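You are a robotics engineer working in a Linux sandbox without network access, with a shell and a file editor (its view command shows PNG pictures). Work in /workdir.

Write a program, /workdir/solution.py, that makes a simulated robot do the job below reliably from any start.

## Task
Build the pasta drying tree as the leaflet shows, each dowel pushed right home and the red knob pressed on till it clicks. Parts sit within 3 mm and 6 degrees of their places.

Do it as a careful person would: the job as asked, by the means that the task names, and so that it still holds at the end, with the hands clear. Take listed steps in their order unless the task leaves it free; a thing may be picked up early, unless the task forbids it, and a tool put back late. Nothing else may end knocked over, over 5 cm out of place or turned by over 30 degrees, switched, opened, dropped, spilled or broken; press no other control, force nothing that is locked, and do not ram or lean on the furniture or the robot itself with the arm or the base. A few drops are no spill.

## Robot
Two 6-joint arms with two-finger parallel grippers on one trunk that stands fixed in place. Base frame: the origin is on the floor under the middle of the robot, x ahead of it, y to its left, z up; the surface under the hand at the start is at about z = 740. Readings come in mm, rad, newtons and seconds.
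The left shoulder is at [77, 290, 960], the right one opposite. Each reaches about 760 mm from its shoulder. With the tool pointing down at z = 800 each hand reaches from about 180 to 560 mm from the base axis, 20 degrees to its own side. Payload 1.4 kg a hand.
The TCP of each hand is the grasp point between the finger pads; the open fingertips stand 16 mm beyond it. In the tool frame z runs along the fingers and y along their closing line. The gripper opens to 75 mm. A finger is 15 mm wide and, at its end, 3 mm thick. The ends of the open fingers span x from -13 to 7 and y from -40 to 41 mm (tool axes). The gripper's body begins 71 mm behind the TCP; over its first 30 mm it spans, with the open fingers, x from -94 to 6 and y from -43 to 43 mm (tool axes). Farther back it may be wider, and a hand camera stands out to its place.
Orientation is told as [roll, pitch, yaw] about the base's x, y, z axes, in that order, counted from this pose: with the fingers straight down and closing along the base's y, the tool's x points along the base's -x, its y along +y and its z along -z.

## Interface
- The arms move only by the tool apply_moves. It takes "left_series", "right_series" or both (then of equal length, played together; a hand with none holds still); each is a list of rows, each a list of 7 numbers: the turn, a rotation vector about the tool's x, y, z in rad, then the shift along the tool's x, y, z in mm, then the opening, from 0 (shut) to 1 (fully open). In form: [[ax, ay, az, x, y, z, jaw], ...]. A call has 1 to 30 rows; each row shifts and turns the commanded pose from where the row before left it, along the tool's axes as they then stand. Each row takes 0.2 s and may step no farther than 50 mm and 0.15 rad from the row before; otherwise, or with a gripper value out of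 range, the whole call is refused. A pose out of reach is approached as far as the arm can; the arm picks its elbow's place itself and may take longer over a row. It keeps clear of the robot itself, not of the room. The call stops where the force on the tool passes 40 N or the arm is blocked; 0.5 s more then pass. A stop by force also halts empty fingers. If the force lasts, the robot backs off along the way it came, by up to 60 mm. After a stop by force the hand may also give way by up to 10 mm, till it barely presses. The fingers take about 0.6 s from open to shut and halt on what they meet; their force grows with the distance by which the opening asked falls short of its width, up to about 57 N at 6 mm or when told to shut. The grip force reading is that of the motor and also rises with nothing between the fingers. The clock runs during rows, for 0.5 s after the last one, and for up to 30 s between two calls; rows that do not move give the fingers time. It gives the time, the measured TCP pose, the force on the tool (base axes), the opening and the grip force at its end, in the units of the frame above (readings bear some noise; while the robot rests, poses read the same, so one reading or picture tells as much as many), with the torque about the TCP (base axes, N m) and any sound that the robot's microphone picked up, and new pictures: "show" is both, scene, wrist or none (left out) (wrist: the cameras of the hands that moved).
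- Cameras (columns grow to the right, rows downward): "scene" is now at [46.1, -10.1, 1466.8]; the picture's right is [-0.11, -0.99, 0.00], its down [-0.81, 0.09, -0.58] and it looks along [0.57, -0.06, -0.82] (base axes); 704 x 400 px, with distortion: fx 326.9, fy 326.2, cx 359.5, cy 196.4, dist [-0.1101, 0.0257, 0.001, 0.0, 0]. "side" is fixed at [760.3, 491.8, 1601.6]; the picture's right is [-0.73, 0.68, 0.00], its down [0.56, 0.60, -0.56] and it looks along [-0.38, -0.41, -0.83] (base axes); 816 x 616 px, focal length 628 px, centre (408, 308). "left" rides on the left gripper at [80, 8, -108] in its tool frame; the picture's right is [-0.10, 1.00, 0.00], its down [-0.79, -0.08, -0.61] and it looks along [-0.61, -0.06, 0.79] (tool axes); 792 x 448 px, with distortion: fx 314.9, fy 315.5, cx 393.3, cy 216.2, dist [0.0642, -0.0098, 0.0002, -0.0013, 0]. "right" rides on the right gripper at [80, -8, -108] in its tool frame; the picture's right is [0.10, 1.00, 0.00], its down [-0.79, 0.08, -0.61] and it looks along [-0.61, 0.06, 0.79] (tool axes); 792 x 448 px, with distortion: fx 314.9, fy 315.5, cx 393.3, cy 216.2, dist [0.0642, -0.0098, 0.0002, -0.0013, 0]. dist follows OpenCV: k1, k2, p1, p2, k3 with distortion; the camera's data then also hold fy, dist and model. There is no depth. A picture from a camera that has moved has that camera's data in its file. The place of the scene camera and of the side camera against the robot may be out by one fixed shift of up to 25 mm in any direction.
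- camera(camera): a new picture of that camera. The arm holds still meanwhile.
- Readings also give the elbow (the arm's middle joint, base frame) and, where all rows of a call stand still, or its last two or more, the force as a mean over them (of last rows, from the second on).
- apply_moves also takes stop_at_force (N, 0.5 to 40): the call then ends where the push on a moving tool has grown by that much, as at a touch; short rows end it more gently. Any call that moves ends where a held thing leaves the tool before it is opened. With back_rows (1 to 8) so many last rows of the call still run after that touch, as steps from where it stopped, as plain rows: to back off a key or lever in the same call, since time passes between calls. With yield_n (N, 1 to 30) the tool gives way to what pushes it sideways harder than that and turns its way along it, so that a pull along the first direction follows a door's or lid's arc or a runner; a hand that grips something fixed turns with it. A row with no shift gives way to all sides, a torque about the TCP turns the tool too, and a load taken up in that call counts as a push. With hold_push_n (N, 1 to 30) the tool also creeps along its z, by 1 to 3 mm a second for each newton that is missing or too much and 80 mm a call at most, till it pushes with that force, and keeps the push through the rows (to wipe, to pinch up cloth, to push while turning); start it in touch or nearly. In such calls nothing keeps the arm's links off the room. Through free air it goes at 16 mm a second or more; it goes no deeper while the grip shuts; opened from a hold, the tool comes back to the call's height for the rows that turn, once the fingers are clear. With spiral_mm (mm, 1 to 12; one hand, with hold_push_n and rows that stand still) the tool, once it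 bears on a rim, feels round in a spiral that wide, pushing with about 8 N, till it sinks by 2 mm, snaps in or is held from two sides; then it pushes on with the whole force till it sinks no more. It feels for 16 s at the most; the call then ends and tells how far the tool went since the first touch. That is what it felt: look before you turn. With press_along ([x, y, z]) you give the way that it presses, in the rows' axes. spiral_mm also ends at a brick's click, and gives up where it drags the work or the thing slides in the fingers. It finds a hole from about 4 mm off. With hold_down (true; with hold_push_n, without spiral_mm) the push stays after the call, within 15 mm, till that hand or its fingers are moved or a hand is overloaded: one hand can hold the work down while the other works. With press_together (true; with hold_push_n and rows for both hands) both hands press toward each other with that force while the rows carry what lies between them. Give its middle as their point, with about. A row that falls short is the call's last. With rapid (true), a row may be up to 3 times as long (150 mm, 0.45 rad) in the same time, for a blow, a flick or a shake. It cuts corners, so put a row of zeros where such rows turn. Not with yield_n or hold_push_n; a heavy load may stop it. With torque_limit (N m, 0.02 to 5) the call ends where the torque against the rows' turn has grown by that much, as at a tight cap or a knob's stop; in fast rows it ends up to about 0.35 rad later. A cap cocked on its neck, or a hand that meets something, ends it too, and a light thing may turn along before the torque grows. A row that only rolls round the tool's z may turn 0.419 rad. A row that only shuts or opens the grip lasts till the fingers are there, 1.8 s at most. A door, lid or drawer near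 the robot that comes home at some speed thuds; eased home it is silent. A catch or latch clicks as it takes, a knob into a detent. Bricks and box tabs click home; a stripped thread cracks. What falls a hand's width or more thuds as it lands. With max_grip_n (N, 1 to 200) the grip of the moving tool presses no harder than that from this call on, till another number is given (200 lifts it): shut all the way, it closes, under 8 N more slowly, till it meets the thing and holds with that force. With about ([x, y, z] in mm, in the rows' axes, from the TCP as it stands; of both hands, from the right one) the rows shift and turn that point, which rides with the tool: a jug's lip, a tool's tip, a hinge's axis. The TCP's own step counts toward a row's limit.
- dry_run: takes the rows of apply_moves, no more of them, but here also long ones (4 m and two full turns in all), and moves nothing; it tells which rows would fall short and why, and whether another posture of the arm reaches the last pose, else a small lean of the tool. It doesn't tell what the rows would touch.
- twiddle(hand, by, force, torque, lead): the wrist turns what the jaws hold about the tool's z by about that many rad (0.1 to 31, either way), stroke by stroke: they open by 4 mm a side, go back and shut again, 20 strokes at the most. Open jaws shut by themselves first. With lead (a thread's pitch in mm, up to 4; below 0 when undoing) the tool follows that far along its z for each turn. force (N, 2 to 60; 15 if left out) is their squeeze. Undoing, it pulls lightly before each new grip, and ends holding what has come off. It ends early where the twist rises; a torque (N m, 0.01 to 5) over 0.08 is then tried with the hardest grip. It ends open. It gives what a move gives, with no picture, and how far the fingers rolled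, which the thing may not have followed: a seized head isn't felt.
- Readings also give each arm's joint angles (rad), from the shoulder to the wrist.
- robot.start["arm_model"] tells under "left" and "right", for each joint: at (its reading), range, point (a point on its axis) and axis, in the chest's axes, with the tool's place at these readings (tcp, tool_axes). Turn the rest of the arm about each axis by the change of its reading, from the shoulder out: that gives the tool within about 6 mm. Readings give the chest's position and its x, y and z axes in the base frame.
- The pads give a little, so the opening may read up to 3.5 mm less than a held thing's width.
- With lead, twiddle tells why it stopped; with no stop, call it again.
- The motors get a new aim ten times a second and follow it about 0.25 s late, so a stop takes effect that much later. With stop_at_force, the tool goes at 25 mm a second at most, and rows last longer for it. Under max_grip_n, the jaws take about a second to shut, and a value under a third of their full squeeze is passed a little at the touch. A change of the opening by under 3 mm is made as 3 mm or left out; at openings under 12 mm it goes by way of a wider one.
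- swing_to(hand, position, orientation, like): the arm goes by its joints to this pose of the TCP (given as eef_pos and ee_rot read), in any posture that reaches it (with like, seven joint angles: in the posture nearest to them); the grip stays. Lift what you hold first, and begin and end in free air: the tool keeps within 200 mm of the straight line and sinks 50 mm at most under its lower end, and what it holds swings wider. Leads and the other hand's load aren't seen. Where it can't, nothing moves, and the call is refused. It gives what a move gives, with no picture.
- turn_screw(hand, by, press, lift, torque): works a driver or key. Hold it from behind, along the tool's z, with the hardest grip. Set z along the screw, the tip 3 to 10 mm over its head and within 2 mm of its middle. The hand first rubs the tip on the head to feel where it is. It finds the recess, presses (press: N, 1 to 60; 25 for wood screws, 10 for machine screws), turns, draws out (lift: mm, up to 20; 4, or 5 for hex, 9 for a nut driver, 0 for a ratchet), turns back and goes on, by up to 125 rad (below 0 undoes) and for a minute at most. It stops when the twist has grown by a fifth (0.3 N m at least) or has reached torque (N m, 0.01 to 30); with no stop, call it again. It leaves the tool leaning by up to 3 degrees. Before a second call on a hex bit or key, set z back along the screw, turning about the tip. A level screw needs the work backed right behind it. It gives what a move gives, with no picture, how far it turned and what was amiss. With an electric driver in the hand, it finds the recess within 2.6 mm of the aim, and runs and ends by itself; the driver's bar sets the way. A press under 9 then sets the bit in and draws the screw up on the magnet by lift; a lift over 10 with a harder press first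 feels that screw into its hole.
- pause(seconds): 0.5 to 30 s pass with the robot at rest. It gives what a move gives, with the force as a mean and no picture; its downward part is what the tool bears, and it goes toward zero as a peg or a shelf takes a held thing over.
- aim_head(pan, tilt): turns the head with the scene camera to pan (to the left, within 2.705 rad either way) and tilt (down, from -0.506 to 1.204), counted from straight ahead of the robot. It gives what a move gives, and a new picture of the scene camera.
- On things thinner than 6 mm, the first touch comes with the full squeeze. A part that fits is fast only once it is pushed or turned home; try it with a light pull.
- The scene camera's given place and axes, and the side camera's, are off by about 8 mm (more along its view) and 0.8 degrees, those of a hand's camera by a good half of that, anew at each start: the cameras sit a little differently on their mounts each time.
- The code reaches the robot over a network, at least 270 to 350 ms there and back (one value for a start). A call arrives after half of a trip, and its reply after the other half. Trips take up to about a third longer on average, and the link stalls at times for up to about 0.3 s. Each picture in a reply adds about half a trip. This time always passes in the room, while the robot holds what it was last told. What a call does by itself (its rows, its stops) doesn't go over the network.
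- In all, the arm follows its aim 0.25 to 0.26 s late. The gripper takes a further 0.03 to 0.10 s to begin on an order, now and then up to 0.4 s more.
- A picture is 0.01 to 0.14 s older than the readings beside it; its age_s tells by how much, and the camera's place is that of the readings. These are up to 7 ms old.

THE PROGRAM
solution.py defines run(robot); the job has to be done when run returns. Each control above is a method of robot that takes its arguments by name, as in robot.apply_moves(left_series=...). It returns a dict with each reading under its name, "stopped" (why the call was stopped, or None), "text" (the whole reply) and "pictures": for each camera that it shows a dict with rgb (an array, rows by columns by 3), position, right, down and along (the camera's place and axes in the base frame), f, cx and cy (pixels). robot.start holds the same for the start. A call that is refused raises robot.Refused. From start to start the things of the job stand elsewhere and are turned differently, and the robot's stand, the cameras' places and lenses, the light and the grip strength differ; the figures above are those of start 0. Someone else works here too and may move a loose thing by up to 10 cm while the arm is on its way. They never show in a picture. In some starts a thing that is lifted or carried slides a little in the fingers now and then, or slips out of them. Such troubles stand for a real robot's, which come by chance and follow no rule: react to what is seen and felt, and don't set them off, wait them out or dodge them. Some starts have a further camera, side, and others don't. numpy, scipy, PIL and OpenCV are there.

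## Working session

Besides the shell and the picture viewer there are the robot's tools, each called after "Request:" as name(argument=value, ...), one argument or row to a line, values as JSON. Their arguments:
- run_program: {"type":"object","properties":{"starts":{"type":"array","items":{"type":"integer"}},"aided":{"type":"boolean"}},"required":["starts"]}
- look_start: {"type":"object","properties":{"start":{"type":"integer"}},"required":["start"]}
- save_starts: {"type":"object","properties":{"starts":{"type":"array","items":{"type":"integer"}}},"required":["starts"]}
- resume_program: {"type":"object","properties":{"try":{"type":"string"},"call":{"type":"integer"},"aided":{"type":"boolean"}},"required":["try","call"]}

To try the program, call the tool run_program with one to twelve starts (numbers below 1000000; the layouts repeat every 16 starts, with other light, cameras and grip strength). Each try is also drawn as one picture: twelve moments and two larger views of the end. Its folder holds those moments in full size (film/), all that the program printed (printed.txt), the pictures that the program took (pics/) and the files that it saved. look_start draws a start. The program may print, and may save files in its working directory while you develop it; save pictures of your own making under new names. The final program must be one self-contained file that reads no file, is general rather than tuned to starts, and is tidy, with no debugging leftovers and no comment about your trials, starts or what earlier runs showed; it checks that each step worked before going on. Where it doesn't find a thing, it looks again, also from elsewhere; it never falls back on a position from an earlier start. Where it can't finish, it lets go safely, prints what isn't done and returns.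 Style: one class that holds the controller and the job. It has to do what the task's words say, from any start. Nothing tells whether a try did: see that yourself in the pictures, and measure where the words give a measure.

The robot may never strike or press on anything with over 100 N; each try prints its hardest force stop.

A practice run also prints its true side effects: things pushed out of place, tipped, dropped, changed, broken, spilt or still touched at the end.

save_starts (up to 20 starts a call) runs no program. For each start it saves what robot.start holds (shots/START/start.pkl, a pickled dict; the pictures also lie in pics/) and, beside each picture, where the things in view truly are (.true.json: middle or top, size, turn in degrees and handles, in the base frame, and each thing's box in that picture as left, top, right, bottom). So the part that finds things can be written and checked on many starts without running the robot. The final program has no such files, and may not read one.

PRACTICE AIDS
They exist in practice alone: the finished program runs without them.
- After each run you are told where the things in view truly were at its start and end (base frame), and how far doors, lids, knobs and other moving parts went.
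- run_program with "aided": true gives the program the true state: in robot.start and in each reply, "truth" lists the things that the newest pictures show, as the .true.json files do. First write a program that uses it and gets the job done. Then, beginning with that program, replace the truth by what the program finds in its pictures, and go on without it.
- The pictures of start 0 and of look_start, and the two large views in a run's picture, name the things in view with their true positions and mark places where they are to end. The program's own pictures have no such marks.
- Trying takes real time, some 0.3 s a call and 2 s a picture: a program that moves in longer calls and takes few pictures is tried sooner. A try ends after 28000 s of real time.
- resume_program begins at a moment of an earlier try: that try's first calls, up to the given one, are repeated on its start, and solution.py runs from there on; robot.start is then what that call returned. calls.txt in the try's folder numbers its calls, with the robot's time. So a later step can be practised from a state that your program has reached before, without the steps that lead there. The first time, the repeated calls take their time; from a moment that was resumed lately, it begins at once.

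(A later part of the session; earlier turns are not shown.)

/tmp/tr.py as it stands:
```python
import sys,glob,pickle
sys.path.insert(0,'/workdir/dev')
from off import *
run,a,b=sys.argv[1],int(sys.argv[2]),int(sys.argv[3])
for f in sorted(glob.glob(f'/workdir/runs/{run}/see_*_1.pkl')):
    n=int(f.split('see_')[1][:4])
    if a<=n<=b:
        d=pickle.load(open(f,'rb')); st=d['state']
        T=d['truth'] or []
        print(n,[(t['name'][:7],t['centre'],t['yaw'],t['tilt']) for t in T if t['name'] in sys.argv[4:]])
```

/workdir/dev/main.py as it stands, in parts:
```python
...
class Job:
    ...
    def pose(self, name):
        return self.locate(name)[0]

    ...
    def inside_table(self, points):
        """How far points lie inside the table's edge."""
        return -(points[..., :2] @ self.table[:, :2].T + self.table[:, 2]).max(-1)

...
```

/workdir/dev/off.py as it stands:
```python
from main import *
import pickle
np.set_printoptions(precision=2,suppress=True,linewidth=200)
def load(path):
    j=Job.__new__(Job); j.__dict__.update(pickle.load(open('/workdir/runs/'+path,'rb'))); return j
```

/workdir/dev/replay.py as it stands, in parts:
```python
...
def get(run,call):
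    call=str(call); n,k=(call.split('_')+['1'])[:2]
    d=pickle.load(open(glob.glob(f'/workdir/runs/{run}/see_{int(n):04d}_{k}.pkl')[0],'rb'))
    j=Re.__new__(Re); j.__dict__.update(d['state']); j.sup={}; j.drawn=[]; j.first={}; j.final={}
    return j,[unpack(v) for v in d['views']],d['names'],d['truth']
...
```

Request:
run_program(
  starts=[3,4,15,17,25,19,23,24,27,29,31,34],
  aided=true,
)

```text
start 3: the program ran to its end; ended at 1499 s after 855 calls; force stops 0; side effects: none; picture: runs/037_start3/film.png
truly, at the start (base frame, mm): pegged foot bar middle [566.0, -100.0, 768.0], turned 171.0 degrees; cross bar middle [499.0, -200.0, 755.0], turned -93.0 degrees; plain post middle [534.0, -441.0, 800.0], turned 28.0 degrees; drilled post middle [440.0, -300.0, 828.0], turned -176.0 degrees; dowel middle [398.0, 262.0, 761.0], turned -118.0 degrees; dowel middle [434.0, 243.0, 761.0], turned -118.0 degrees; dowel middle [469.0, 224.0, 761.0], turned -118.0 degrees; dowel middle [504.0, 206.0, 761.0], turned -118.0 degrees; dowel middle [540.0, 187.0, 761.0], turned -118.0 degrees; dowel middle [575.0, 168.0, 761.0], turned -118.0 degrees; dowel middle [610.0, 149.0, 761.0], turned -118.0 degrees; dowel middle [645.0, 130.0, 761.0], turned -118.0 degrees; top knob middle [343.0, -54.0, 758.0], turned -114.0 degrees; dowel rest middle [522.0, 196.0, 751.0], turned -118.0 degrees
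truly, at the end (base frame, mm): pegged foot bar middle [421.0, -47.0, 768.0], turned -117.0 degrees; cross bar middle [421.0, -47.0, 755.0], turned 63.0 degrees; plain post middle [421.0, -47.0, 830.0], turned 62.0 degrees; drilled post middle [421.0, -47.0, 953.0], turned -119.0 degrees; dowel middle [348.0, -6.0, 907.0], turned 150.0 degrees; dowel middle [341.0, -71.0, 922.0], turned -164.0 degrees; dowel middle [381.0, -121.0, 937.0], turned -119.0 degrees; dowel middle [442.0, -128.0, 953.0], turned -76.0 degrees; dowel middle [495.0, -88.0, 967.0], turned -29.0 degrees; dowel middle [502.0, -24.0, 983.0], turned 16.0 degrees; dowel middle [462.0, 27.0, 998.0], turned 61.0 degrees; dowel middle [398.0, 34.0, 1014.0], turned 106.0 degrees; top knob middle [421.0, -47.0, 1049.0], turned -146.0 degrees

start 4: the program ran to its end; ended at 1684 s after 940 calls; force stops 0; side effects: none; picture: runs/037_start4/film.png
truly, at the start (base frame, mm): pegged foot bar middle [643.0, -41.0, 768.0], turned 90.0 degrees; cross bar middle [238.0, 52.0, 755.0], turned -178.0 degrees; plain post middle [414.0, -80.0, 800.0], turned 30.0 degrees; drilled post middle [319.0, -350.0, 828.0], turned -95.0 degrees; dowel middle [216.0, 374.0, 761.0], turned -96.0 degrees; dowel middle [256.0, 370.0, 761.0], turned -96.0 degrees; dowel middle [295.0, 366.0, 761.0], turned -96.0 degrees; dowel middle [335.0, 362.0, 761.0], turned -96.0 degrees; dowel middle [375.0, 358.0, 761.0], turned -96.0 degrees; dowel middle [415.0, 354.0, 761.0], turned -96.0 degrees; dowel middle [455.0, 350.0, 761.0], turned -96.0 degrees; dowel middle [494.0, 346.0, 761.0], turned -96.0 degrees; top knob middle [301.0, -256.0, 758.0], turned -10.0 degrees; dowel rest middle [355.0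, 360.0, 751.0], turned -96.0 degrees
truly, at the end (base frame, mm): pegged foot bar middle [407.0, -19.0, 768.0], turned 64.0 degrees; cross bar middle [407.0, -19.0, 755.0], turned 65.0 degrees; plain post middle [407.0, -19.0, 830.0], turned 63.0 degrees; drilled post middle [407.0, -19.0, 953.0], turned -118.0 degrees; dowel middle [333.0, 21.0, 907.0], turned 151.0 degrees; dowel middle [327.0, -44.0, 922.0], turned -163.0 degrees; dowel middle [367.0, -93.0, 937.0], turned -119.0 degrees; dowel middle [431.0, -100.0, 952.0], turned -74.0 degrees; dowel middle [481.0, -59.0, 967.0], turned -28.0 degrees; dowel middle [487.0, 5.0, 982.0], turned 17.0 degrees; dowel middle [447.0, 55.0, 997.0], turned 62.0 degrees; dowel middle [383.0, 62.0, 1013.0], turned 106.0 degrees; top knob middle [407.0, -19.0, 1049.0], turned 5.0 degrees; dowel rest middle [356.0, 360.0, 751.0], turned -96.0 degrees
Trouble with dowel 1: the robot cut a move short

start 15: the program ran to its end; ended at 1529 s after 847 calls; force stops 0; side effects: none; picture: runs/037_start15/film.png
truly, at the start (base frame, mm): pegged foot bar middle [544.0, -7.0, 768.0], turned 5.0 degrees; cross bar middle [313.0, 97.0, 755.0], turned -179.0 degrees; plain post middle [405.0, -103.0, 800.0], turned -32.0 degrees; drilled post middle [241.0, -149.0, 828.0], turned 12.0 degrees; dowel middle [249.0, 500.0, 761.0], turned -101.0 degrees; dowel middle [288.0, 493.0, 761.0], turned -101.0 degrees; dowel middle [328.0, 486.0, 761.0], turned -101.0 degrees; dowel middle [367.0, 478.0, 761.0], turned -101.0 degrees; dowel middle [406.0, 471.0, 761.0], turned -101.0 degrees; dowel middle [446.0, 463.0, 761.0], turned -101.0 degrees; dowel middle [485.0, 456.0, 761.0], turned -101.0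 degrees; dowel middle [524.0, 449.0, 761.0], turned -101.0 degrees; top knob middle [309.0, -200.0, 758.0], turned 113.0 degrees; dowel rest middle [387.0, 475.0, 751.0], turned -101.0 degrees
truly, at the end (base frame, mm): pegged foot bar middle [392.0, -52.0, 768.0], turned -120.0 degrees; cross bar middle [392.0, -52.0, 755.0], turned -119.0 degrees; plain post middle [392.0, -52.0, 830.0], turned -121.0 degrees; drilled post middle [392.0, -52.0, 953.0], turned -121.0 degrees; dowel middle [321.0, -7.0, 907.0], turned 148.0 degrees; dowel middle [311.0, -73.0, 922.0], turned -165.0 degrees; dowel middle [350.0, -125.0, 937.0], turned -120.0 degrees; dowel middle [413.0, -133.0, 952.0], turned -75.0 degrees; dowel middle [465.0, -94.0, 967.0], turned -30.0 degrees; dowel middle [474.0, -30.0, 982.0], turned 15.0 degrees; dowel middle [436.0, 20.0, 999.0], turned 59.0 degrees; dowel middle [373.0, 30.0, 1014.0], turned 104.0 degrees; top knob middle [392.0, -52.0, 1049.0], turned 106.0 degrees; dowel rest middle [383.0, 475.0, 751.0], turned -101.0 degrees; ribbed roller middle [237.0, -835.0, 766.0], turned -90.0 degrees; smooth roller middle [302.0, -835.0, 766.0], turned -90.0 degrees
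solution.py:537: RuntimeWarning: invalid value encountered in cast
  cv2.fillConvexPoly(cover, cv2.convexHull(np.round(project(view, corners)).astype(np.int32)), 1)
Trouble with the knob: the fingers missed the knob

start 17: the program ran to its end; ended at 1285 s after 729 calls; force stops 0; side effects: none; picture: runs/037_start17/film.png
truly, at the start (base frame, mm): pegged foot bar middle [466.0, 67.0, 768.0], turned -33.0 degrees; cross bar middle [467.0, -266.0, 755.0], turned -76.0 degrees; plain post middle [271.0, -322.0, 800.0], turned 74.0 degrees; drilled post middle [354.0, -466.0, 828.0], turned 68.0 degrees; dowel middle [291.0, 371.0, 761.0], turned -91.0 degrees; dowel middle [331.0, 371.0, 761.0], turned -91.0 degrees; dowel middle [371.0, 370.0, 761.0], turned -91.0 degrees; dowel middle [411.0, 370.0, 761.0], turned -91.0 degrees; dowel middle [451.0, 369.0, 761.0], turned -91.0 degrees; dowel middle [491.0, 369.0, 761.0], turned -91.0 degrees; dowel middle [531.0, 368.0, 761.0], turned -91.0 degrees; dowel middle [571.0, 368.0, 761.0], turned -91.0 degrees; top knob middle [452.0, -373.0, 758.0], turned 156.0 degrees; dowel rest middle [431.0, 370.0, 751.0], turned -91.0 degrees
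truly, at the end (base frame, mm): pegged foot bar middle [390.0, -52.0, 768.0], turned 62.0 degrees; cross bar middle [390.0, -52.0, 755.0], turned 62.0 degrees; plain post middle [390.0, -52.0, 830.0], turned -119.0 degrees; drilled post middle [390.0, -52.0, 953.0], turned -121.0 degrees; dowel middle [318.0, -9.0, 907.0], turned 149.0 degrees; dowel middle [309.0, -75.0, 922.0], turned -165.0 degrees; dowel middle [349.0, -126.0, 937.0], turned -119.0 degrees; dowel middle [411.0, -134.0, 953.0], turned -76.0 degrees; dowel middle [463.0, -95.0, 968.0], turned -30.0 degrees; dowel middle [472.0, -31.0, 983.0], turned 14.0 degrees; dowel middle [433.0, 20.0, 999.0], turned 59.0 degrees; dowel middle [370.0, 29.0, 1013.0], turned 104.0 degrees; top knob middle [390.0, -52.0, 1049.0], turned -146.0 degrees; dowel rest middle [433.0, 370.0, 751.0], turned -91.0 degrees

start 25: the program ran to its end; ended at 1548 s after 853 calls; force stops 0; side effects: none; picture: runs/037_start25/film.png
truly, at the start (base frame, mm): pegged foot bar middle [490.0, 253.0, 768.0], turned 176.0 degrees; cross bar middle [713.0, 8.0, 755.0], turned -1.0 degrees; plain post middle [473.0, -77.0, 800.0], turned 16.0 degrees; drilled post middle [556.0, 20.0, 828.0], turned 64.0 degrees; dowel middle [376.0, 413.0, 761.0], turned -93.0 degrees; dowel middle [416.0, 411.0, 761.0], turned -93.0 degrees; dowel middle [456.0, 409.0, 761.0], turned -93.0 degrees; dowel middle [496.0, 407.0, 761.0], turned -93.0 degrees; dowel middle [536.0, 405.0, 761.0], turned -93.0 degrees; dowel middle [576.0, 404.0, 761.0], turned -93.0 degrees; dowel middle [616.0, 402.0, 761.0], turned -93.0 degrees; dowel middle [656.0, 400.0, 761.0], turned -93.0 degrees; top knob middle [353.0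, 1.0, 758.0], turned -107.0 degrees; dowel rest middle [516.0, 406.0, 751.0], turned -93.0 degrees
truly, at the end (base frame, mm): pegged foot bar middle [406.0, -64.0, 768.0], turned -118.0 degrees; cross bar middle [406.0, -64.0, 755.0], turned 63.0 degrees; plain post middle [406.0, -64.0, 830.0], turned 61.0 degrees; drilled post middle [406.0, -64.0, 953.0], turned -120.0 degrees; dowel middle [332.0, -24.0, 907.0], turned 151.0 degrees; dowel middle [325.0, -88.0, 922.0], turned -164.0 degrees; dowel middle [366.0, -138.0, 937.0], turned -119.0 degrees; dowel middle [430.0, -145.0, 952.0], turned -74.0 degrees; dowel middle [480.0, -104.0, 967.0], turned -28.0 degrees; dowel middle [487.0, -42.0, 983.0], turned 15.0 degrees; dowel middle [448.0, 9.0, 998.0], turned 60.0 degrees; dowel middle [384.0, 17.0, 1013.0], turned 105.0 degrees; top knob middle [406.0, -64.0, 1049.0], turned -140.0 degrees; dowel rest middle [515.0, 406.0, 751.0], turned -93.0 degrees; ribbed roller middle [337.0, -835.0, 766.0], turned -90.0 degrees

start 19: the program ran to its end; ended at 1621 s after 967 calls; force stops 0; side effects: none; picture: runs/037_start19/film.png
truly, at the start (base frame, mm): pegged foot bar middle [566.0, -100.0, 768.0], turned 171.0 degrees; cross bar middle [499.0, -200.0, 755.0], turned -93.0 degrees; plain post middle [534.0, -441.0, 800.0], turned 28.0 degrees; drilled post middle [440.0, -300.0, 828.0], turned -176.0 degrees; dowel middle [398.0, 262.0, 761.0], turned -118.0 degrees; dowel middle [434.0, 243.0, 761.0], turned -118.0 degrees; dowel middle [469.0, 224.0, 761.0], turned -118.0 degrees; dowel middle [504.0, 206.0, 761.0], turned -118.0 degrees; dowel middle [540.0, 187.0, 761.0], turned -118.0 degrees; dowel middle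 [575.0, 168.0, 761.0], turned -118.0 degrees; dowel middle [610.0, 149.0, 761.0], turned -118.0 degrees; dowel middle [645.0, 130.0, 761.0], turned -118.0 degrees; top knob middle [343.0, -54.0, 758.0], turned -114.0 degrees; dowel rest middle [522.0, 196.0, 751.0], turned -118.0 degrees
truly, at the end (base frame, mm): pegged foot bar middle [420.0, -44.0, 768.0], turned -118.0 degrees; cross bar middle [420.0, -44.0, 755.0], turned 63.0 degrees; plain post middle [420.0, -44.0, 830.0], turned 61.0 degrees; drilled post middle [420.0, -44.0, 953.0], turned -120.0 degrees; dowel middle [346.0, -4.0, 907.0], turned 152.0 degrees; dowel middle [339.0, -68.0, 922.0], turned -164.0 degrees; dowel middle [378.0, -117.0, 937.0], turned -120.0 degrees; dowel middle [440.0, -126.0, 952.0], turned -76.0 degrees; dowel middle [493.0, -86.0, 968.0], turned -30.0 degrees; dowel middle [501.0, -23.0, 983.0], turned 15.0 degrees; dowel middle [461.0, 29.0, 999.0], turned 60.0 degrees; dowel middle [397.0, 36.0, 1014.0], turned 106.0 degrees; top knob middle [420.0, -44.0, 1049.0], turned -140.0 degrees
Trouble with the drilled post: the right arm finds no free way

start 23: the program ran to its end; ended at 1358 s after 773 calls; force stops 0; side effects: none; picture: runs/037_start23/film.png
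truly, at the start (base frame, mm): pegged foot bar middle [445.0, 172.0, 768.0], turned -161.0 degrees; cross bar middle [511.0, -222.0, 755.0], turned -117.0 degrees; plain post middle [289.0, 24.0, 800.0], turned -126.0 degrees; drilled post middle [235.0, -246.0, 828.0], turned -138.0 degrees; dowel middle [233.0, 371.0, 761.0], turned -94.0 degrees; dowel middle [272.0, 368.0, 761.0], turned -94.0 degrees; dowel middle [312.0, 366.0, 761.0], turned -94.0 degrees; dowel middle [352.0, 363.0, 761.0], turned -94.0 degrees; dowel middle [392.0, 360.0, 761.0], turned -94.0 degrees; dowel middle [432.0, 358.0, 761.0], turned -94.0 degrees; dowel middle [472.0, 355.0, 761.0], turned -94.0 degrees; dowel middle [512.0, 353.0, 761.0], turned -94.0 degrees; top knob middle [360.0, -371.0, 758.0], turned 38.0 degrees; dowel rest middle [372.0, 362.0, 751.0], turned -94.0 degrees; leaflet middle [726.0, 240.0, 873.0], turned -82.0 degrees
truly, at the end (base frame, mm): pegged foot bar middle [391.0, -43.0, 768.0], turned -117.0 degrees; cross bar middle [391.0, -43.0, 755.0], turned 63.0 degrees; plain post middle [391.0, -43.0, 830.0], turned -117.0 degrees; drilled post middle [392.0, -43.0, 953.0], turned -118.0 degrees; dowel middle [317.0, -3.0, 907.0], turned 152.0 degrees; dowel middle [311.0, -67.0, 922.0], turned -163.0 degrees; dowel middle [352.0, -117.0, 937.0], turned -118.0 degrees; dowel middle [416.0, -123.0, 953.0], turned -73.0 degrees; dowel middle [466.0, -83.0, 968.0], turned -29.0 degrees; dowel middle [472.0, -19.0, 983.0], turned 16.0 degrees; dowel middle [431.0, 31.0, 999.0], turned 62.0 degrees; dowel middle [367.0, 37.0, 1014.0], turned 107.0 degrees; top knob middle [392.0, -43.0, 1049.0], turned 85.0 degrees; dowel rest middle [372.0, 362.0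, 751.0], turned -94.0 degrees

start 24: the program ran to its end; ended at 1530 s after 846 calls; force stops 0; side effects: none; picture: runs/037_start24/film.png
truly, at the start (base frame, mm): pegged foot bar middle [345.0, 106.0, 768.0], turned -87.0 degrees; cross bar middle [452.0, -124.0, 755.0], turned -95.0 degrees; plain post middle [239.0, 40.0, 800.0], turned 87.0 degrees; drilled post middle [442.0, -274.0, 828.0], turned -148.0 degrees; dowel middle [254.0, 418.0, 761.0], turned -90.0 degrees; dowel middle [294.0, 418.0, 761.0], turned -90.0 degrees; dowel middle [334.0, 418.0, 761.0], turned -90.0 degrees; dowel middle [374.0, 418.0, 761.0], turned -90.0 degrees; dowel middle [414.0, 419.0, 761.0], turned -90.0 degrees; dowel middle [454.0, 419.0, 761.0], turned -90.0 degrees; dowel middle [494.0, 419.0, 761.0], turned -90.0 degrees; dowel middle [534.0, 420.0, 761.0], turned -90.0 degrees; top knob middle [222.0, -304.0, 758.0], turned -100.0 degrees; dowel rest middle [394.0, 419.0, 751.0], turned -90.0 degrees; leaflet middle [663.0, 366.0, 873.0], turned -89.0 degrees
truly, at the end (base frame, mm): pegged foot bar middle [402.0, -36.0, 768.0], turned -116.0 degrees; cross bar middle [402.0, -36.0, 755.0], turned 65.0 degrees; plain post middle [402.0, -36.0, 830.0], turned 63.0 degrees; drilled post middle [402.0, -36.0, 953.0], turned -118.0 degrees; dowel middle [328.0, 4.0, 907.0], turned 151.0 degrees; dowel middle [321.0, -61.0, 922.0], turned -163.0 degrees; dowel middle [362.0, -111.0, 937.0], turned -118.0 degrees; dowel middle [429.0, -116.0, 952.0], turned -71.0 degrees; dowel middle [477.0, -73.0, 967.0], turned -26.0 degrees; dowel middle [481.0, -10.0, 982.0], turned 19.0 degrees; dowel middle [440.0, 38.0, 999.0], turned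 63.0 degrees; dowel middle [377.0, 44.0, 1014.0], turned 107.0 degrees; top knob middle [402.0, -36.0, 1049.0], turned 168.0 degrees; dowel rest middle [396.0, 419.0, 751.0], turned -90.0 degrees

start 27: the program ran to its end; ended at 547 s after 215 calls; force stops 0; side effects: dt column on the floor; picture: runs/037_start27/film.png
truly, at the start (base frame, mm): pegged foot bar middle [585.0, -194.0, 768.0], turned -6.0 degrees; cross bar middle [304.0, -257.0, 755.0], turned -171.0 degrees; plain post middle [407.0, -93.0, 800.0], turned 93.0 degrees; drilled post middle [565.0, -70.0, 828.0], turned -4.0 degrees; dowel middle [335.0, 422.0, 761.0], turned -110.0 degrees; dowel middle [372.0, 409.0, 761.0], turned -110.0 degrees; dowel middle [410.0, 395.0, 761.0], turned -110.0 degrees; dowel middle [447.0, 381.0, 761.0], turned -110.0 degrees; dowel middle [485.0, 368.0, 761.0], turned -110.0 degrees; dowel middle [523.0, 354.0, 761.0], turned -110.0 degrees; dowel middle [560.0, 340.0, 761.0], turned -110.0 degrees; dowel middle [598.0, 327.0, 761.0], turned -110.0 degrees; top knob middle [431.0, -295.0, 758.0], turned 6.0 degrees; dowel rest middle [466.0, 374.0, 751.0], turned -110.0 degrees
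truly, at the end (base frame, mm): pegged foot bar middle [585.0, -194.0, 768.0], turned -6.0 degrees; cross bar middle [304.0, -257.0, 755.0], turned -171.0 degrees; plain post middle [-372.0, -327.0, 20.0], turned 125.0 degrees; drilled post middle [417.0, -465.0, 829.0], turned -60.0 degrees; dowel middle [335.0, 422.0, 761.0], turned -110.0 degrees; dowel middle [372.0, 409.0, 761.0], turned -110.0 degrees; dowel middle [410.0, 395.0, 761.0], turned -110.0 degrees; dowel middle [447.0, 381.0, 761.0], turned -110.0 degrees; dowel middle [485.0, 368.0, 761.0], turned -110.0 degrees; dowel middle [523.0, 354.0, 761.0], turned -110.0 degrees; dowel middle [560.0, 340.0, 761.0], turned -110.0 degrees; dowel middle [598.0, 327.0, 761.0], turned -110.0 degrees; top knob middle [431.0, -295.0, 758.0], turned 6.0 degrees; dowel rest middle [466.0, 374.0, 751.0], turned -110.0 degrees
Trouble with the foot bar: stopped in row 10 (right hand): the held thing left the tool; the commanded pose is now the measured one
Trouble with the foot bar: the plain post is nowhere to be seen
Trouble with the foot bar: the plain post is nowhere to be seen
Trouble with the foot bar: the plain post is nowhere to be seen
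Trouble with the foot bar: the plain post is nowhere to be seen

start 29: the program ran to its end; ended at 1221 s after 669 calls; force stops 0; side effects: none; picture: runs/037_start29/film.png
truly, at the start (base frame, mm): pegged foot bar middle [446.0, 132.0, 768.0], turned -158.0 degrees; cross bar middle [232.0, 102.0, 755.0], turned -172.0 degrees; plain post middle [350.0, -288.0, 800.0], turned 79.0 degrees; drilled post middle [421.0, -121.0, 828.0], turned 178.0 degrees; dowel middle [239.0, 438.0, 761.0], turned -85.0 degrees; dowel middle [279.0, 442.0, 761.0], turned -85.0 degrees; dowel middle [319.0, 446.0, 761.0], turned -85.0 degrees; dowel middle [359.0, 449.0, 761.0], turned -85.0 degrees; dowel middle [398.0, 453.0, 761.0], turned -85.0 degrees; dowel middle [438.0, 457.0, 761.0], turned -85.0 degrees; dowel middle [478.0, 460.0, 761.0], turned -85.0 degrees; dowel middle [518.0, 464.0, 761.0], turned -85.0 degrees; top knob middle [279.0, -185.0, 758.0], turned -66.0 degrees; dowel rest middle [378.0, 451.0, 751.0], turned -85.0 degrees; leaflet middle [714.0, 428.0, 873.0], turned -92.0 degrees
truly, at the end (base frame, mm): pegged foot bar middle [396.0, -50.0, 768.0], turned -120.0 degrees; cross bar middle [396.0, -50.0, 755.0], turned -119.0 degrees; plain post middle [396.0, -50.0, 830.0], turned -121.0 degrees; drilled post middle [396.0, -50.0, 953.0], turned -122.0 degrees; dowel middle [325.0, -6.0, 907.0], turned 148.0 degrees; dowel middle [314.0, -69.0, 922.0], turned -167.0 degrees; dowel middle [353.0, -123.0, 937.0], turned -120.0 degrees; dowel middle [417.0, -132.0, 952.0], turned -75.0 degrees; dowel middle [469.0, -93.0, 967.0], turned -30.0 degrees; dowel middle [478.0, -29.0, 982.0], turned 15.0 degrees;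 dowel middle [439.0, 22.0, 997.0], turned 60.0 degrees; dowel middle [377.0, 32.0, 1014.0], turned 103.0 degrees; top knob middle [396.0, -50.0, 1049.0], turned -40.0 degrees; dowel rest middle [380.0, 451.0, 751.0], turned -85.0 degrees; ribbed roller middle [237.0, -835.0, 766.0], turned -90.0 degrees; smooth roller middle [302.0, -835.0, 766.0], turned -90.0 degrees

start 31: the program ran to its end; ended at 1403 s after 802 calls; force stops 0; side effects: none; picture: runs/037_start31/film.png
truly, at the start (base frame, mm): pegged foot bar middle [544.0, -7.0, 768.0], turned 5.0 degrees; cross bar middle [313.0, 97.0, 755.0], turned -179.0 degrees; plain post middle [405.0, -103.0, 800.0], turned -32.0 degrees; drilled post middle [241.0, -149.0, 828.0], turned 12.0 degrees; dowel middle [249.0, 500.0, 761.0], turned -101.0 degrees; dowel middle [288.0, 493.0, 761.0], turned -101.0 degrees; dowel middle [328.0, 486.0, 761.0], turned -101.0 degrees; dowel middle [367.0, 478.0, 761.0], turned -101.0 degrees; dowel middle [406.0, 471.0, 761.0], turned -101.0 degrees; dowel middle [446.0, 463.0, 761.0], turned -101.0 degrees; dowel middle [485.0, 456.0, 761.0], turned -101.0 degrees; dowel middle [524.0, 449.0, 761.0], turned -101.0 degrees; top knob middle [309.0, -200.0, 758.0], turned 113.0 degrees; dowel rest middle [387.0, 475.0, 751.0], turned -101.0 degrees
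truly, at the end (base frame, mm): pegged foot bar middle [397.0, -56.0, 768.0], turned -119.0 degrees; cross bar middle [397.0, -56.0, 755.0], turned -118.0 degrees; plain post middle [397.0, -56.0, 830.0], turned -120.0 degrees; drilled post middle [397.0, -56.0, 953.0], turned -121.0 degrees; dowel middle [325.0, -12.0, 907.0], turned 149.0 degrees; dowel middle [316.0, -77.0, 922.0], turned -165.0 degrees; dowel middle [355.0, -129.0, 937.0], turned -120.0 degrees; dowel middle [420.0, -137.0, 952.0], turned -75.0 degrees; dowel middle [471.0, -97.0, 967.0], turned -29.0 degrees; dowel middle [478.0, -33.0, 982.0], turned 16.0 degrees; dowel middle [440.0, 16.0, 999.0], turned 59.0 degrees; dowel middle [376.0, 26.0, 1013.0], turned 104.0 degrees; top knob middle [397.0, -56.0, 1049.0], turned 128.0 degrees; dowel rest middle [385.0, 475.0, 751.0], turned -101.0 degrees; ribbed roller middle [237.0, -835.0, 766.0], turned -90.0 degrees; smooth roller middle [302.0, -835.0, 766.0], turned -90.0 degrees
solution.py:537: RuntimeWarning: invalid value encountered in cast
  cv2.fillConvexPoly(cover, cv2.convexHull(np.round(project(view, corners)).astype(np.int32)), 1)

start 34: the program ran to its end; ended at 1378 s after 831 calls; force stops 0; side effects: none; picture: runs/037_start34/film.png
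truly, at the start (base frame, mm): pegged foot bar middle [437.0, -69.0, 768.0], turned -46.0 degrees; cross bar middle [250.0, -438.0, 755.0], turned 145.0 degrees; plain post middle [260.0, 64.0, 800.0], turned 20.0 degrees; drilled post middle [299.0, -237.0, 828.0], turned 173.0 degrees; dowel middle [211.0, 246.0, 761.0], turned -94.0 degrees; dowel middle [251.0, 243.0, 761.0], turned -94.0 degrees; dowel middle [291.0, 241.0, 761.0], turned -94.0 degrees; dowel middle [330.0, 238.0, 761.0], turned -94.0 degrees; dowel middle [370.0, 235.0, 761.0], turned -94.0 degrees; dowel middle [410.0, 232.0, 761.0], turned -94.0 degrees; dowel middle [450.0, 229.0, 761.0], turned -94.0 degrees; dowel middle [490.0, 226.0, 761.0], turned -94.0 degrees; top knob middle [213.0, -96.0, 758.0], turned 90.0 degrees; dowel rest middle [350.0, 236.0, 751.0], turned -94.0 degrees
truly, at the end (base frame, mm): pegged foot bar middle [397.0, -53.0, 768.0], turned 61.0 degrees; cross bar middle [397.0, -53.0, 755.0], turned -119.0 degrees; plain post middle [397.0, -53.0, 830.0], turned 60.0 degrees; drilled post middle [397.0, -53.0, 953.0], turned -121.0 degrees; dowel middle [325.0, -9.0, 907.0], turned -31.0 degrees; dowel middle [315.0, -73.0, 922.0], turned 14.0 degrees; dowel middle [353.0, -125.0, 938.0], turned 58.0 degrees; dowel middle [417.0, -135.0, 952.0], turned 104.0 degrees; dowel middle [469.0, -97.0, 967.0], turned 149.0 degrees; dowel middle [479.0, -33.0, 983.0], turned -166.0 degrees; dowel middle [441.0, 18.0, 998.0], turned -122.0 degrees; dowel middle [378.0, 29.0, 1013.0], turned -77.0 degrees; top knob middle [397.0, -53.0, 1049.0], turned 99.0 degrees; dowel rest middle [352.0, 236.0, 751.0], turned -94.0 degrees
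```

```bash
cd /workdir/runs && cat 037_start27/notes.txt | cut -c1-260 | head -90; for s in 3 4 15 17 25 19 23 24 29 31 34; do echo "== $s"; grep -E 'FAIL|TEXT|SLID|TOW' 037_start$s/notes.txt | cut -c1-260; done
```

```text
[0 0s] STEP finding the parts
[0 0s] CHECKPOINT finding the parts
[10 16s] see s   0.1s
[10 16s] see s foot=97  0.9s
[10 16s] see s cross=57  0.6s
[10 16s] see s drilled=92  0.8s
[10 16s] see s plain=95  0.8s
[10 16s] see s knob=90  0.5s
[10 16s] see s d1=98  0.5s
[10 16s] see s d2=100  0.4s
[10 16s] see s d3=95  0.5s
[10 16s] see s d4=98  0.5s
[10 16s] see s d5=98  0.5s
[10 16s] see s d6=100  0.5s
[10 16s] see s d7=100  0.5s
[10 16s] see s d8=100  0.5s
[10 16s] DONE finding the parts True 34s real 7s cpu 238MB
[10 16s] STEP the foot bar
[10 16s] CHECKPOINT the foot bar
[12 27s] see r drilled=98 foot=91  0.9s
[15 31s] see r d1=93 d4=95 d5=97 d6=95 d7=100 drilled=100 foot=100  1.7s
[15 31s] see r drilled=100  0.9s
[15 31s] GRIP drilled right p32 [ -2.  -2. 137.] cost 0.2
[17 38s] see r d1=94 d3=100 d4=94 d5=96 d6=96 d7=93 d8=93 drilled=100 foot=100  2.8s
[19 41s] see r d1=97 d3=100 d4=97 d5=94 d6=94 d7=95 d8=100 drilled=99 foot=100  1.9s
[22 46s] miss right hand [-0.6  0.8  0.5] [ 0.1 -0.2 -0.2]
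[23 47s] gap 39.8
[26 51s] see r d1=98 d3=100 d4=97 d5=97 d6=96 d7=95 d8=100  1.8s
[26 51s] refit drilled 0.97 merit 80 0.5s
[29 58s] see r foot=100  0.1s
[29 58s] refit drilled 0.91 merit 77 0.1s
[34 64s] see r foot=100  0.2s
[34 64s] refit drilled 0.94 merit 77 0.2s
[37 69s] see r drilled=96 foot=89  0.5s
[40 76s] see r d2=96 d3=94 d4=98 d5=92 d6=96 d7=97 d8=99 foot=90 plain=86  1.0s
[40 76s] see r plain=99  0.3s
[40 76s] GRIP plain right p16 [-1.  1. 84.] cost 0.3
[42 84s] see r d1=94 d2=97 d3=98 d8=94 foot=92 plain=97  0.7s
[44 86s] see r d1=98 d2=95 d3=94 d8=96 foot=91 plain=98  0.6s
[45 89s] miss right hand [0.5 0.2 0.5] [-0.   0.2  0.1]
[46 90s] gap 39.2
[49 94s] see r d2=97 d3=94 d7=96 d8=97 foot=80  0.4s
[49 94s] refit plain 0.99 merit 91 0.1s
[51 102s] TEXT ['stopped in row 10 (right hand): the held thing left the tool; the commanded pose is now the measured one']
[51 102s] FAIL the foot bar RuntimeError('stopped in row 10 (right hand): the held thing left the tool; the commanded pose is now the measured one') send:1127 < travel:1150 < set_down:1458 < put_aside:1491 < clear_site:1759 < lay_foot:1767
[51 102s] CHECKPOINT failed
[52 103s] TEXT ['heard: thud, thud']
[56 110s] see s cross=59 d1=100 d2=100 d3=97 d4=98 d5=100 d6=100 d7=100 d8=100 drilled=98 foot=95 knob=85  1.0s
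[57 112s] see s cross=76 d1=100 d2=96 d3=99 d4=100 d5=100 d6=100 d7=100 d8=97 drilled=99 foot=98 knob=90  1.3s
[58 115s] see s cross=62 d1=99 d2=97 d3=99 d4=100 d5=100 d6=100 d7=98 d8=100 drilled=92 foot=75 knob=92  1.0s
[61 120s] see r d1=97 drilled=74 foot=87 knob=100  0.5s
[64 128s] see l d1=65 d4=69 d5=67 d6=71 d7=69 d8=97 foot=98  0.9s
[67 137s] see r d1=100 d2=74 d3=95 d4=51 d5=53 d6=91 d7=93 d8=93 foot=91  0.5s
[70 147s] see l cross=100 d1=85 drilled=95 foot=95 knob=90  0.5s
[72 154s] see s cross=62 d1=100 d2=99 d3=100 d4=100 d5=100 d6=100 d7=97 d8=98 drilled=92 foot=97 knob=84  1.2s
[73 156s] see s cross=66 d1=100 d2=97 d3=99 d4=99 d5=100 d6=100 d7=100 d8=96 drilled=92 foot=98 knob=85  2.2s
[74 159s] see s cross=64 d1=100 d2=97 d3=100 d4=100 d5=100 d6=100 d7=100 d8=100 drilled=91 foot=88 knob=95  2.2s
[77 164s] see r d1=95 drilled=86 foot=90 knob=100  1.0s
[80 172s] see l d1=73 d4=72 d5=67 d6=70 d7=71 d8=100 foot=93  1.0s
[83 180s] see r d1=91 d2=58 d3=95 d4=38 d5=61 d6=76 d7=59 d8=97 foot=95 MISSED d4 1.8s
[86 191s] see l cross=100 d1=86 drilled=98 foot=97 knob=93  0.3s
[87 196s] FAIL the foot bar RuntimeError('the plain post is nowhere to be seen') make_sure:1307 < lay_foot:1765
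[87 196s] CHECKPOINT failed
[88 198s] see s cross=63 d1=100 d2=99 d3=100 d4=100 d5=100 d6=100 d7=98 d8=98 drilled=93 foot=91 knob=84  1.2s
[89 200s] see s cross=73 d1=99 d2=99 d3=100 d4=99 d5=97 d6=100 d7=100 d8=97 drilled=99 foot=98 knob=85  2.0s
[90 203s] see s cross=65 d1=99 d2=98 d3=96 d4=99 d5=100 d6=100 d7=98 d8=100 drilled=91 foot=94 knob=88  1.1s
[93 208s] see r d1=97 drilled=91 foot=86 knob=100  1.6s
[96 215s] see l d1=76 d4=78 d5=71 d6=68 d7=77 d8=100 foot=96  0.8s
[99 224s] see r d1=98 d2=73 d3=93 d4=83 d5=71 d6=48 d7=74 d8=90 foot=88  0.6s
[102 235s] see l cross=100 d1=69 drilled=94 foot=94 knob=94  1.0s
[104 241s] see s cross=66 d1=100 d2=100 d3=100 d4=96 d5=100 d6=100 d7=100 d8=98 drilled=93 foot=97 knob=84  0.6s
[105 244s] see s cross=63 d1=99 d2=98 d3=100 d4=100 d5=100 d6=99 d7=100 d8=96 drilled=98 foot=93 knob=85  1.1s
[106 246s] see s cross=72 d1=100 d2=97 d3=98 d4=100 d5=100 d6=100 d7=100 d8=100 drilled=92 foot=97 knob=90  0.8s
[109 252s] see r d1=100 drilled=93 foot=89 knob=100  1.0s
[112 259s] see l d1=77 d4=65 d5=78 d6=67 d7=62 d8=100 foot=99  1.6s
[115 268s] see r d1=96 d2=62 d3=95 d4=91 d5=73 d6=86 d7=90 d8=65 foot=89  0.5s
[118 278s] see l cross=100 d1=91 drilled=95 foot=95 knob=93  0.3s
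[119 284s] FAIL the foot bar RuntimeError('the plain post is nowhere to be seen') make_sure:1307 < lay_foot:1765
[119 284s] CHECKPOINT failed
[120 285s] see s cross=61 d1=100 d2=99 d3=100 d4=99 d5=100 d6=100 d7=97 d8=98 drilled=99 foot=90 knob=80  1.8s
[121 287s] see s cross=76 d1=100 d2=98 d3=100 d4=98 d5=97 d6=100 d7=99 d8=97 drilled=92 foot=97 knob=85  0.5s
[122 290s] see s cross=63 d1=100 d2=100 d3=98 d4=100 d5=100 d6=100 d7=100 d8=100 drilled=92 foot=96 knob=86  0.5s
[125 296s] see r d1=99 drilled=82 foot=88 knob=100  0.3s
[128 303s] see l d1=70 d4=69 d5=76 d6=75 d7=75 d8=100 foot=95  1.2s
[131 312s] see r d1=96 d2=84 d3=91 d4=81 d5=90 d6=75 d7=50 d8=81 foot=88  0.4s
[134 322s] see l cross=100 d1=78 drilled=98 foot=93 knob=98  1.3s
[136 329s] see s cross=61 d1=100 d2=100 d3=100 d4=98 d5=100 d6=100 d7=100 d8=98 drilled=92 foot=97 knob=80  0.7s
[137 331s] see s cross=65 d1=99 d2=97 d3=99 d4=99 d5=100 d6=98 d7=100 d8=96 drilled=98 foot=98 knob=85  1.0s
[138 334s] see s cross=60 d1=100 d2=98 d3=98 d4=99 d5=100 d6=100 d7=100 d8=100 drilled=91 foot=94 knob=95  1.8s
[141 339s] see r d1=100 drilled=73 foot=89 knob=100  0.2s
== 3
[25 50s] SLID knob [-2.7  0.1  3.9] [-0.5  1.1  0.6] 1.00
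[593 1038s] SLID dowel 7 [-0.1 -0.1 -5.1] [ 0.4  0.7 -0.1] 0.97
[603 1057s] SLID dowel 7 [0.9 1.4 5.4] [ 0.2 -0.5 -0.4] 0.99
[844 1474s] TEXT ['heard: snap']
== 4
[49 98s] SLID knob [-2.3  0.6  4. ] [-0.3  1.9  0. ] 1.00
[93 180s] TOW cross
[303 567s] TEXT ["left hand out of reach, approached as far as the arm can: row 4 (row 4: the arm would meet the robot's body; short by 6.0 mm and 0.017 rad)"]
[303 567s] FAIL dowel 1 RuntimeError('the robot cut a move short') send:1127 < travel:1150 < take_hold:1393 < take_hold:1976 < pick_up:1433 < fetch:1535 < bring:1644
[357 659s] SLID dowel 8 [5.1 0.3 0.2] [ 0.1 -2.5 -0.2] 0.62
[369 676s] SLID dowel 8 [-9.4 -0.4  1.1] [-0.1  4.5  0.1] 1.00
[872 1558s] SLID dowel 1 [-5.5 -0.1  0.2] [0.  2.4 0.4] 0.47
[930 1659s] TEXT ['heard: snap']
== 15
[325 601s] SLID dowel 2 [-8.3 -0.4  1.2] [-0.2  3.9  0. ] 0.97
[776 1406s] FAIL the knob RuntimeError('the fingers missed the knob') take_hold:1404 < take_hold:1976 < pick_up:1433 < fetch:1535 < bring:1644 < mount:1654 < add_part:1789
[836 1503s] TEXT ['heard: snap']
== 17
[95 173s] SLID plain [-0.  -1.  -4.9] [-1.  0.  0.] 0.98
[134 238s] SLID drilled [ -0.2   3.3 -22.8] [ 0.2  1.  -0. ] 1.00
[254 450s] SLID dowel 7 [-3.   5.1  0.1] [ 1.2  1.6 -0.4] 0.99
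[258 461s] SLID dowel 7 [-5.9 -2.5 -0.4] [-0.7  1.7 -0.5] 0.99
[308 555s] SLID dowel 8 [-14.4   1.1   0.1] [ 0.3  5.8 -0.4] 1.00
[719 1261s] TEXT ['heard: snap']
== 25
[108 214s] TOW cross
[123 256s] TOW cross
[842 1524s] TEXT ['heard: snap']
== 19
[24 46s] SLID knob [-5.3 -1.   3.4] [0.1 0.5 0.4] 1.00
[172 292s] SLID drilled [  5.9  -3.3 -37.4] [-1.3 -0.2 -1.8] 0.97
[172 292s] FAIL the drilled post RuntimeError('the right arm finds no free way') travel:1148 < bring:1646 < mount:1654 < add_part:1789
[439 757s] SLID dowel 4 [ 0.2 -0.7  1.4] [-0.4  3.7 -0. ] 0.99
[443 767s] SLID dowel 4 [-20.7   0.5   1.4] [ 0.3  6.3 -0.1] 0.95
[957 1598s] TEXT ['heard: snap']
== 23
[29 72s] SLID plain [ 1.4  0.5 -6. ] [ 0.4 -1.4  0. ] 0.89
[54 112s] SLID foot [ 0.1  0.2 -5.1] [0.2 0.  0.1] 0.99
[319 569s] SLID dowel 5 [ 0.5  0.2 -6.8] [-0.2 -0.6  0.3] 0.98
[763 1335s] TEXT ['heard: snap']
== 24
[85 165s] SLID cross [ 1.1 -3.4 -4.7] [-5.7  0.5 -1.5] 0.39
[110 196s] SLID cross [-0.6  1.8  5.5] [4.4 0.2 0.3] 1.00
[113 201s] SLID cross [ 0.  -6.7  2.4] [-2.3  0.3  0.4] 0.99
[422 759s] SLID dowel 8 [ 7.3 -0.4  0.5] [-0.3 -2.3  0.3] 0.28
[428 774s] SLID dowel 8 [-0.  -0.5  7.3] [-1.3 -3.  -0.2] 0.50
[836 1506s] TEXT ['heard: snap']
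== 29
[659 1198s] TEXT ['heard: snap']
== 31
[61 128s] SLID knob [-4.3  0.1  3.3] [0.1 3.  0.1] 1.00
[791 1378s] TEXT ['heard: snap']
== 34
[421 696s] SLID dowel 5 [-5.8  0.   0.4] [-0.   2.9 -0.2] 1.00
[798 1325s] SLID knob [ 0.4 -0.  -1. ] [0.1 4.1 0.4] 1.00
[821 1355s] TEXT ['heard: snap']
```

View /workdir/runs/037_start27/film.png

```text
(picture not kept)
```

```bash
cd /workdir/dev && sed -n 44,56p ../runs/037_start27/calls.txt | cut -c1-250; python3 - <<'EOF'
from off import *
j=load('037_start27/state_0051.pkl')
print(j.pose('right hand')); print(j.pose('plain')); print(j.gap, j.site)
print(j.inside_table(j.pose('plain')[:3,3]))
print(j.table.round(2))
from replay import get
k,_,_,_=get('037_start27',49)
print(k.pose('right hand')); print(k.joints['right'], j.joints['right'])
EOF
python3 /tmp/tr.py 037_start27 45 60 'plain post'
```

```text
44 86.8 s camera
45 89.0 s apply_moves
46 90.4 s apply_moves
47 92.4 s apply_moves
48 93.7 s apply_moves
49 94.0 s camera
50 98.6 s apply_moves
51 101.5 s apply_moves
52 102.9 s apply_moves
53 104.6 s apply_moves
54 106.6 s apply_moves
55 108.6 s apply_moves
56 110.0 s aim_head
[[  -0.72    0.68    0.14  291.16]
 [   0.66    0.73   -0.15 -489.42]
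 [  -0.21   -0.02   -0.98  873.14]
 [   0.      0.      0.      1.  ]]
[[   1.     -0.04    0.06  287.66]
 [   0.04    1.     -0.03 -488.15]
 [  -0.06    0.04    1.    789.68]
 [   0.      0.      0.      1.  ]]
{'left': 75.0, 'right': 0.0} [400. -60.]
47.6622339889646
[[    0.       1.    -670.  ]
 [   -1.       0.     240.  ]
 [   -0.71     0.71  -296.98]
 [    1.      -0.    -940.  ]
 [    0.94     0.35  -957.09]
 [   -0.71    -0.71  -212.13]
 [    0.      -1.    -550.  ]
 [    0.89    -0.45 -1073.31]
 [    0.71    -0.71 -1039.45]]
[[ -0.66  -0.73   0.19 398.48]
 [ -0.7    0.69   0.2  -95.54]
 [ -0.27  -0.    -0.96 862.77]
 [  0.     0.     0.     1.  ]]
[ 0.55  0.46  1.71  0.67 -0.07 -0.25] [-0.67  0.16  2.07  0.67  0.03  0.07]
49 [('plain p', [405.0, -93.0, 839.0], 92.0, 0)]
56 [('plain p', [-372.0, -327.0, 20.0], 125.0, 90)]
57 [('plain p', [-372.0, -327.0, 20.0], 125.0, 90)]
58 [('plain p', [-372.0, -327.0, 20.0], 125.0, 90)]
```

```bash
cd /workdir/runs; grep -n -B6 -A14 'FAIL' 037_start15/notes.txt | cut -c1-220; grep -n -B10 -A24 'FAIL' 037_start19/notes.txt | cut -c1-220
```

```text
680-[764 1378s] see s cross=38 d1=100 d2=77 d3=83 d4=93 d6=88 d7=97 d8=68 drilled=92 foot=96 knob=92 plain=91 MISSED cross 0.9s
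681-[764 1378s] GRIP knob right p35 [-3.  0. 26.] cost 0.2
682-[769 1395s] see r knob=25 MISSED knob 0.1s
683-[769 1395s] see r knob=80  0.1s
684-[771 1398s] see r knob=65  0.1s
685-[775 1404s] miss right hand [ 0.9  0.3 -0. ] [ 0.   0.2 -0.1]
686:[776 1406s] FAIL the knob RuntimeError('the fingers missed the knob') take_hold:1404 < take_hold:1976 < pick_up:1433 < fetch:1535 < bring:1644 < mount:1654 < add_part:1789
687-[776 1406s] CHECKPOINT failed
688-[781 1416s] see s cross=35 d1=98 d2=76 d3=81 d4=93 d5=68 d6=84 d7=96 d8=61 drilled=89 foot=96 knob=42 plain=92 MISSED cross 0.9s
689-[782 1416s] see s cross=35 d1=95 d2=75 d3=79 d4=94 d5=72 d6=85 d7=96 d8=67 drilled=91 foot=96 knob=35 plain=92 MISSED cross knob 0.8s
690-[783 1419s] see s cross=33 d1=96 d2=73 d3=83 d4=93 d5=75 d6=88 d7=97 d8=67 drilled=91 foot=96 plain=93 MISSED cross 0.9s
691-[783 1419s] see s knob=94  0.1s
692-[785 1426s] see r cross=100 d2=100 d3=100 d4=100 d5=100 d8=49 drilled=100 foot=100 plain=91  0.4s
693-[788 1433s] see r knob=100  0.1s
694-[788 1433s] GRIP knob right p35 [-3.  0. 26.] cost 0.2
695-[790 1436s] see r knob=99  0.1s
696-[792 1438s] see r knob=100  0.1s
697-[794 1441s] miss right hand [ 0.5 -0.4  0.5] [-0.  0. -0.]
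698-[795 1443s] gap 29.3
699-[797 1445s] see r   0.0s
700-[797 1445s] refit knob 1.00 merit 70 69 0.2s
153-[162 272s] see r cross=100 d1=89 d6=100 d7=87 d8=90 drilled=94 foot=100 plain=95  0.4s
154-[162 272s] see r drilled=96  0.2s
155-[162 272s] GRIP drilled right p24 [  2.  -0. 138.] cost 0.3
156-[165 282s] see r cross=100 d1=92 d7=94 d8=100 drilled=97 foot=100 plain=87  0.7s
157-[167 284s] see r cross=100 d1=87 d7=93 d8=100 drilled=98 foot=100 plain=63  0.6s
158-[169 288s] miss right hand [ 0.4 -0.3  0.8] [ 0.1 -0.3 -0.2]
159-[170 290s] gap 39.7
160-[172 292s] see r cross=100 d1=91 d7=98 d8=98 foot=100 plain=84  0.9s
161-[172 292s] refit drilled 0.97 merit 67 95 95 95 95 95 95 95 3.1s
162-[172 292s] SLID drilled [  5.9  -3.3 -37.4] [-1.3 -0.2 -1.8] 0.97
163:[172 292s] FAIL the drilled post RuntimeError('the right arm finds no free way') travel:1148 < bring:1646 < mount:1654 < add_part:1789
164-[172 292s] CHECKPOINT failed
165-[175 300s] see r cross=100 d1=93 d7=94 d8=100 foot=100 plain=90  0.4s
166-[175 300s] refit drilled 0.97 merit 95 0.1s
167-[179 306s] see r cross=100 d1=97 d7=96 d8=99 foot=100 plain=90  0.9s
168-[179 306s] refit drilled 0.96 merit 95 0.3s
169-[182 310s] see r cross=100 d1=92 d7=95 d8=100 drilled=95 foot=100 plain=94  1.3s
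170-[184 316s] see s cross=100 d1=100 d2=74 d3=97 d4=89 d5=91 d6=100 d7=96 d8=100 drilled=82 foot=88 knob=81 plain=94  1.2s
171-[185 316s] see s cross=100 d1=100 d2=74 d3=95 d4=89 d5=91 d6=97 d7=96 d8=100 drilled=82 foot=85 knob=81 plain=94  0.6s
172-[188 326s] see r cross=100 d1=90 d2=99 d3=100 d4=94 d5=93 d7=88 d8=84 foot=100 plain=96  0.5s
173-[191 331s] see r cross=100 d1=85 d6=96 d7=89 d8=92 drilled=95 foot=100 plain=89  1.5s
174-[191 331s] see r drilled=95  0.3s
175-[191 331s] GRIP drilled right p32 [  3.  -0. 137.] cost 0.3
176-[193 335s] see r cross=100 d1=83 d7=89 drilled=97 foot=100 plain=76  0.4s
177-[195 338s] see r cross=100 d1=86 d7=79 drilled=97 foot=100 plain=69  0.9s
178-[198 342s] miss right hand [ 0.3 -0.4  0.3] [-0.1  0.   0.1]
179-[199 344s] gap 39.7
180-[202 347s] see r cross=100 d1=87 d7=96 d8=100 foot=100 plain=71  0.5s
181-[202 347s] refit drilled 0.95 merit 85 0.2s
182-[206 358s] see lr d3=100 d4=93 d5=100 d6=93 d7=81 d8=85 knob=100 plain=99  2.6s
183-[206 358s] refit drilled 0.92 merit 89 1.2s
184-[206 358s] miss drilled [ 0.2 -1.9 62.3] [-0.1 -0.1  0.2]
185-[209 362s] see lr d2=100 d3=61 d4=92 d5=93 d6=94 d7=65 d8=73 knob=100 plain=99  0.4s
186-[209 362s] refit drilled 0.93 merit 89 0.2s
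187-[209 362s] miss drilled [ 2.6  1.1 -3.6] [-0.2 -0.7 -0.1]
```

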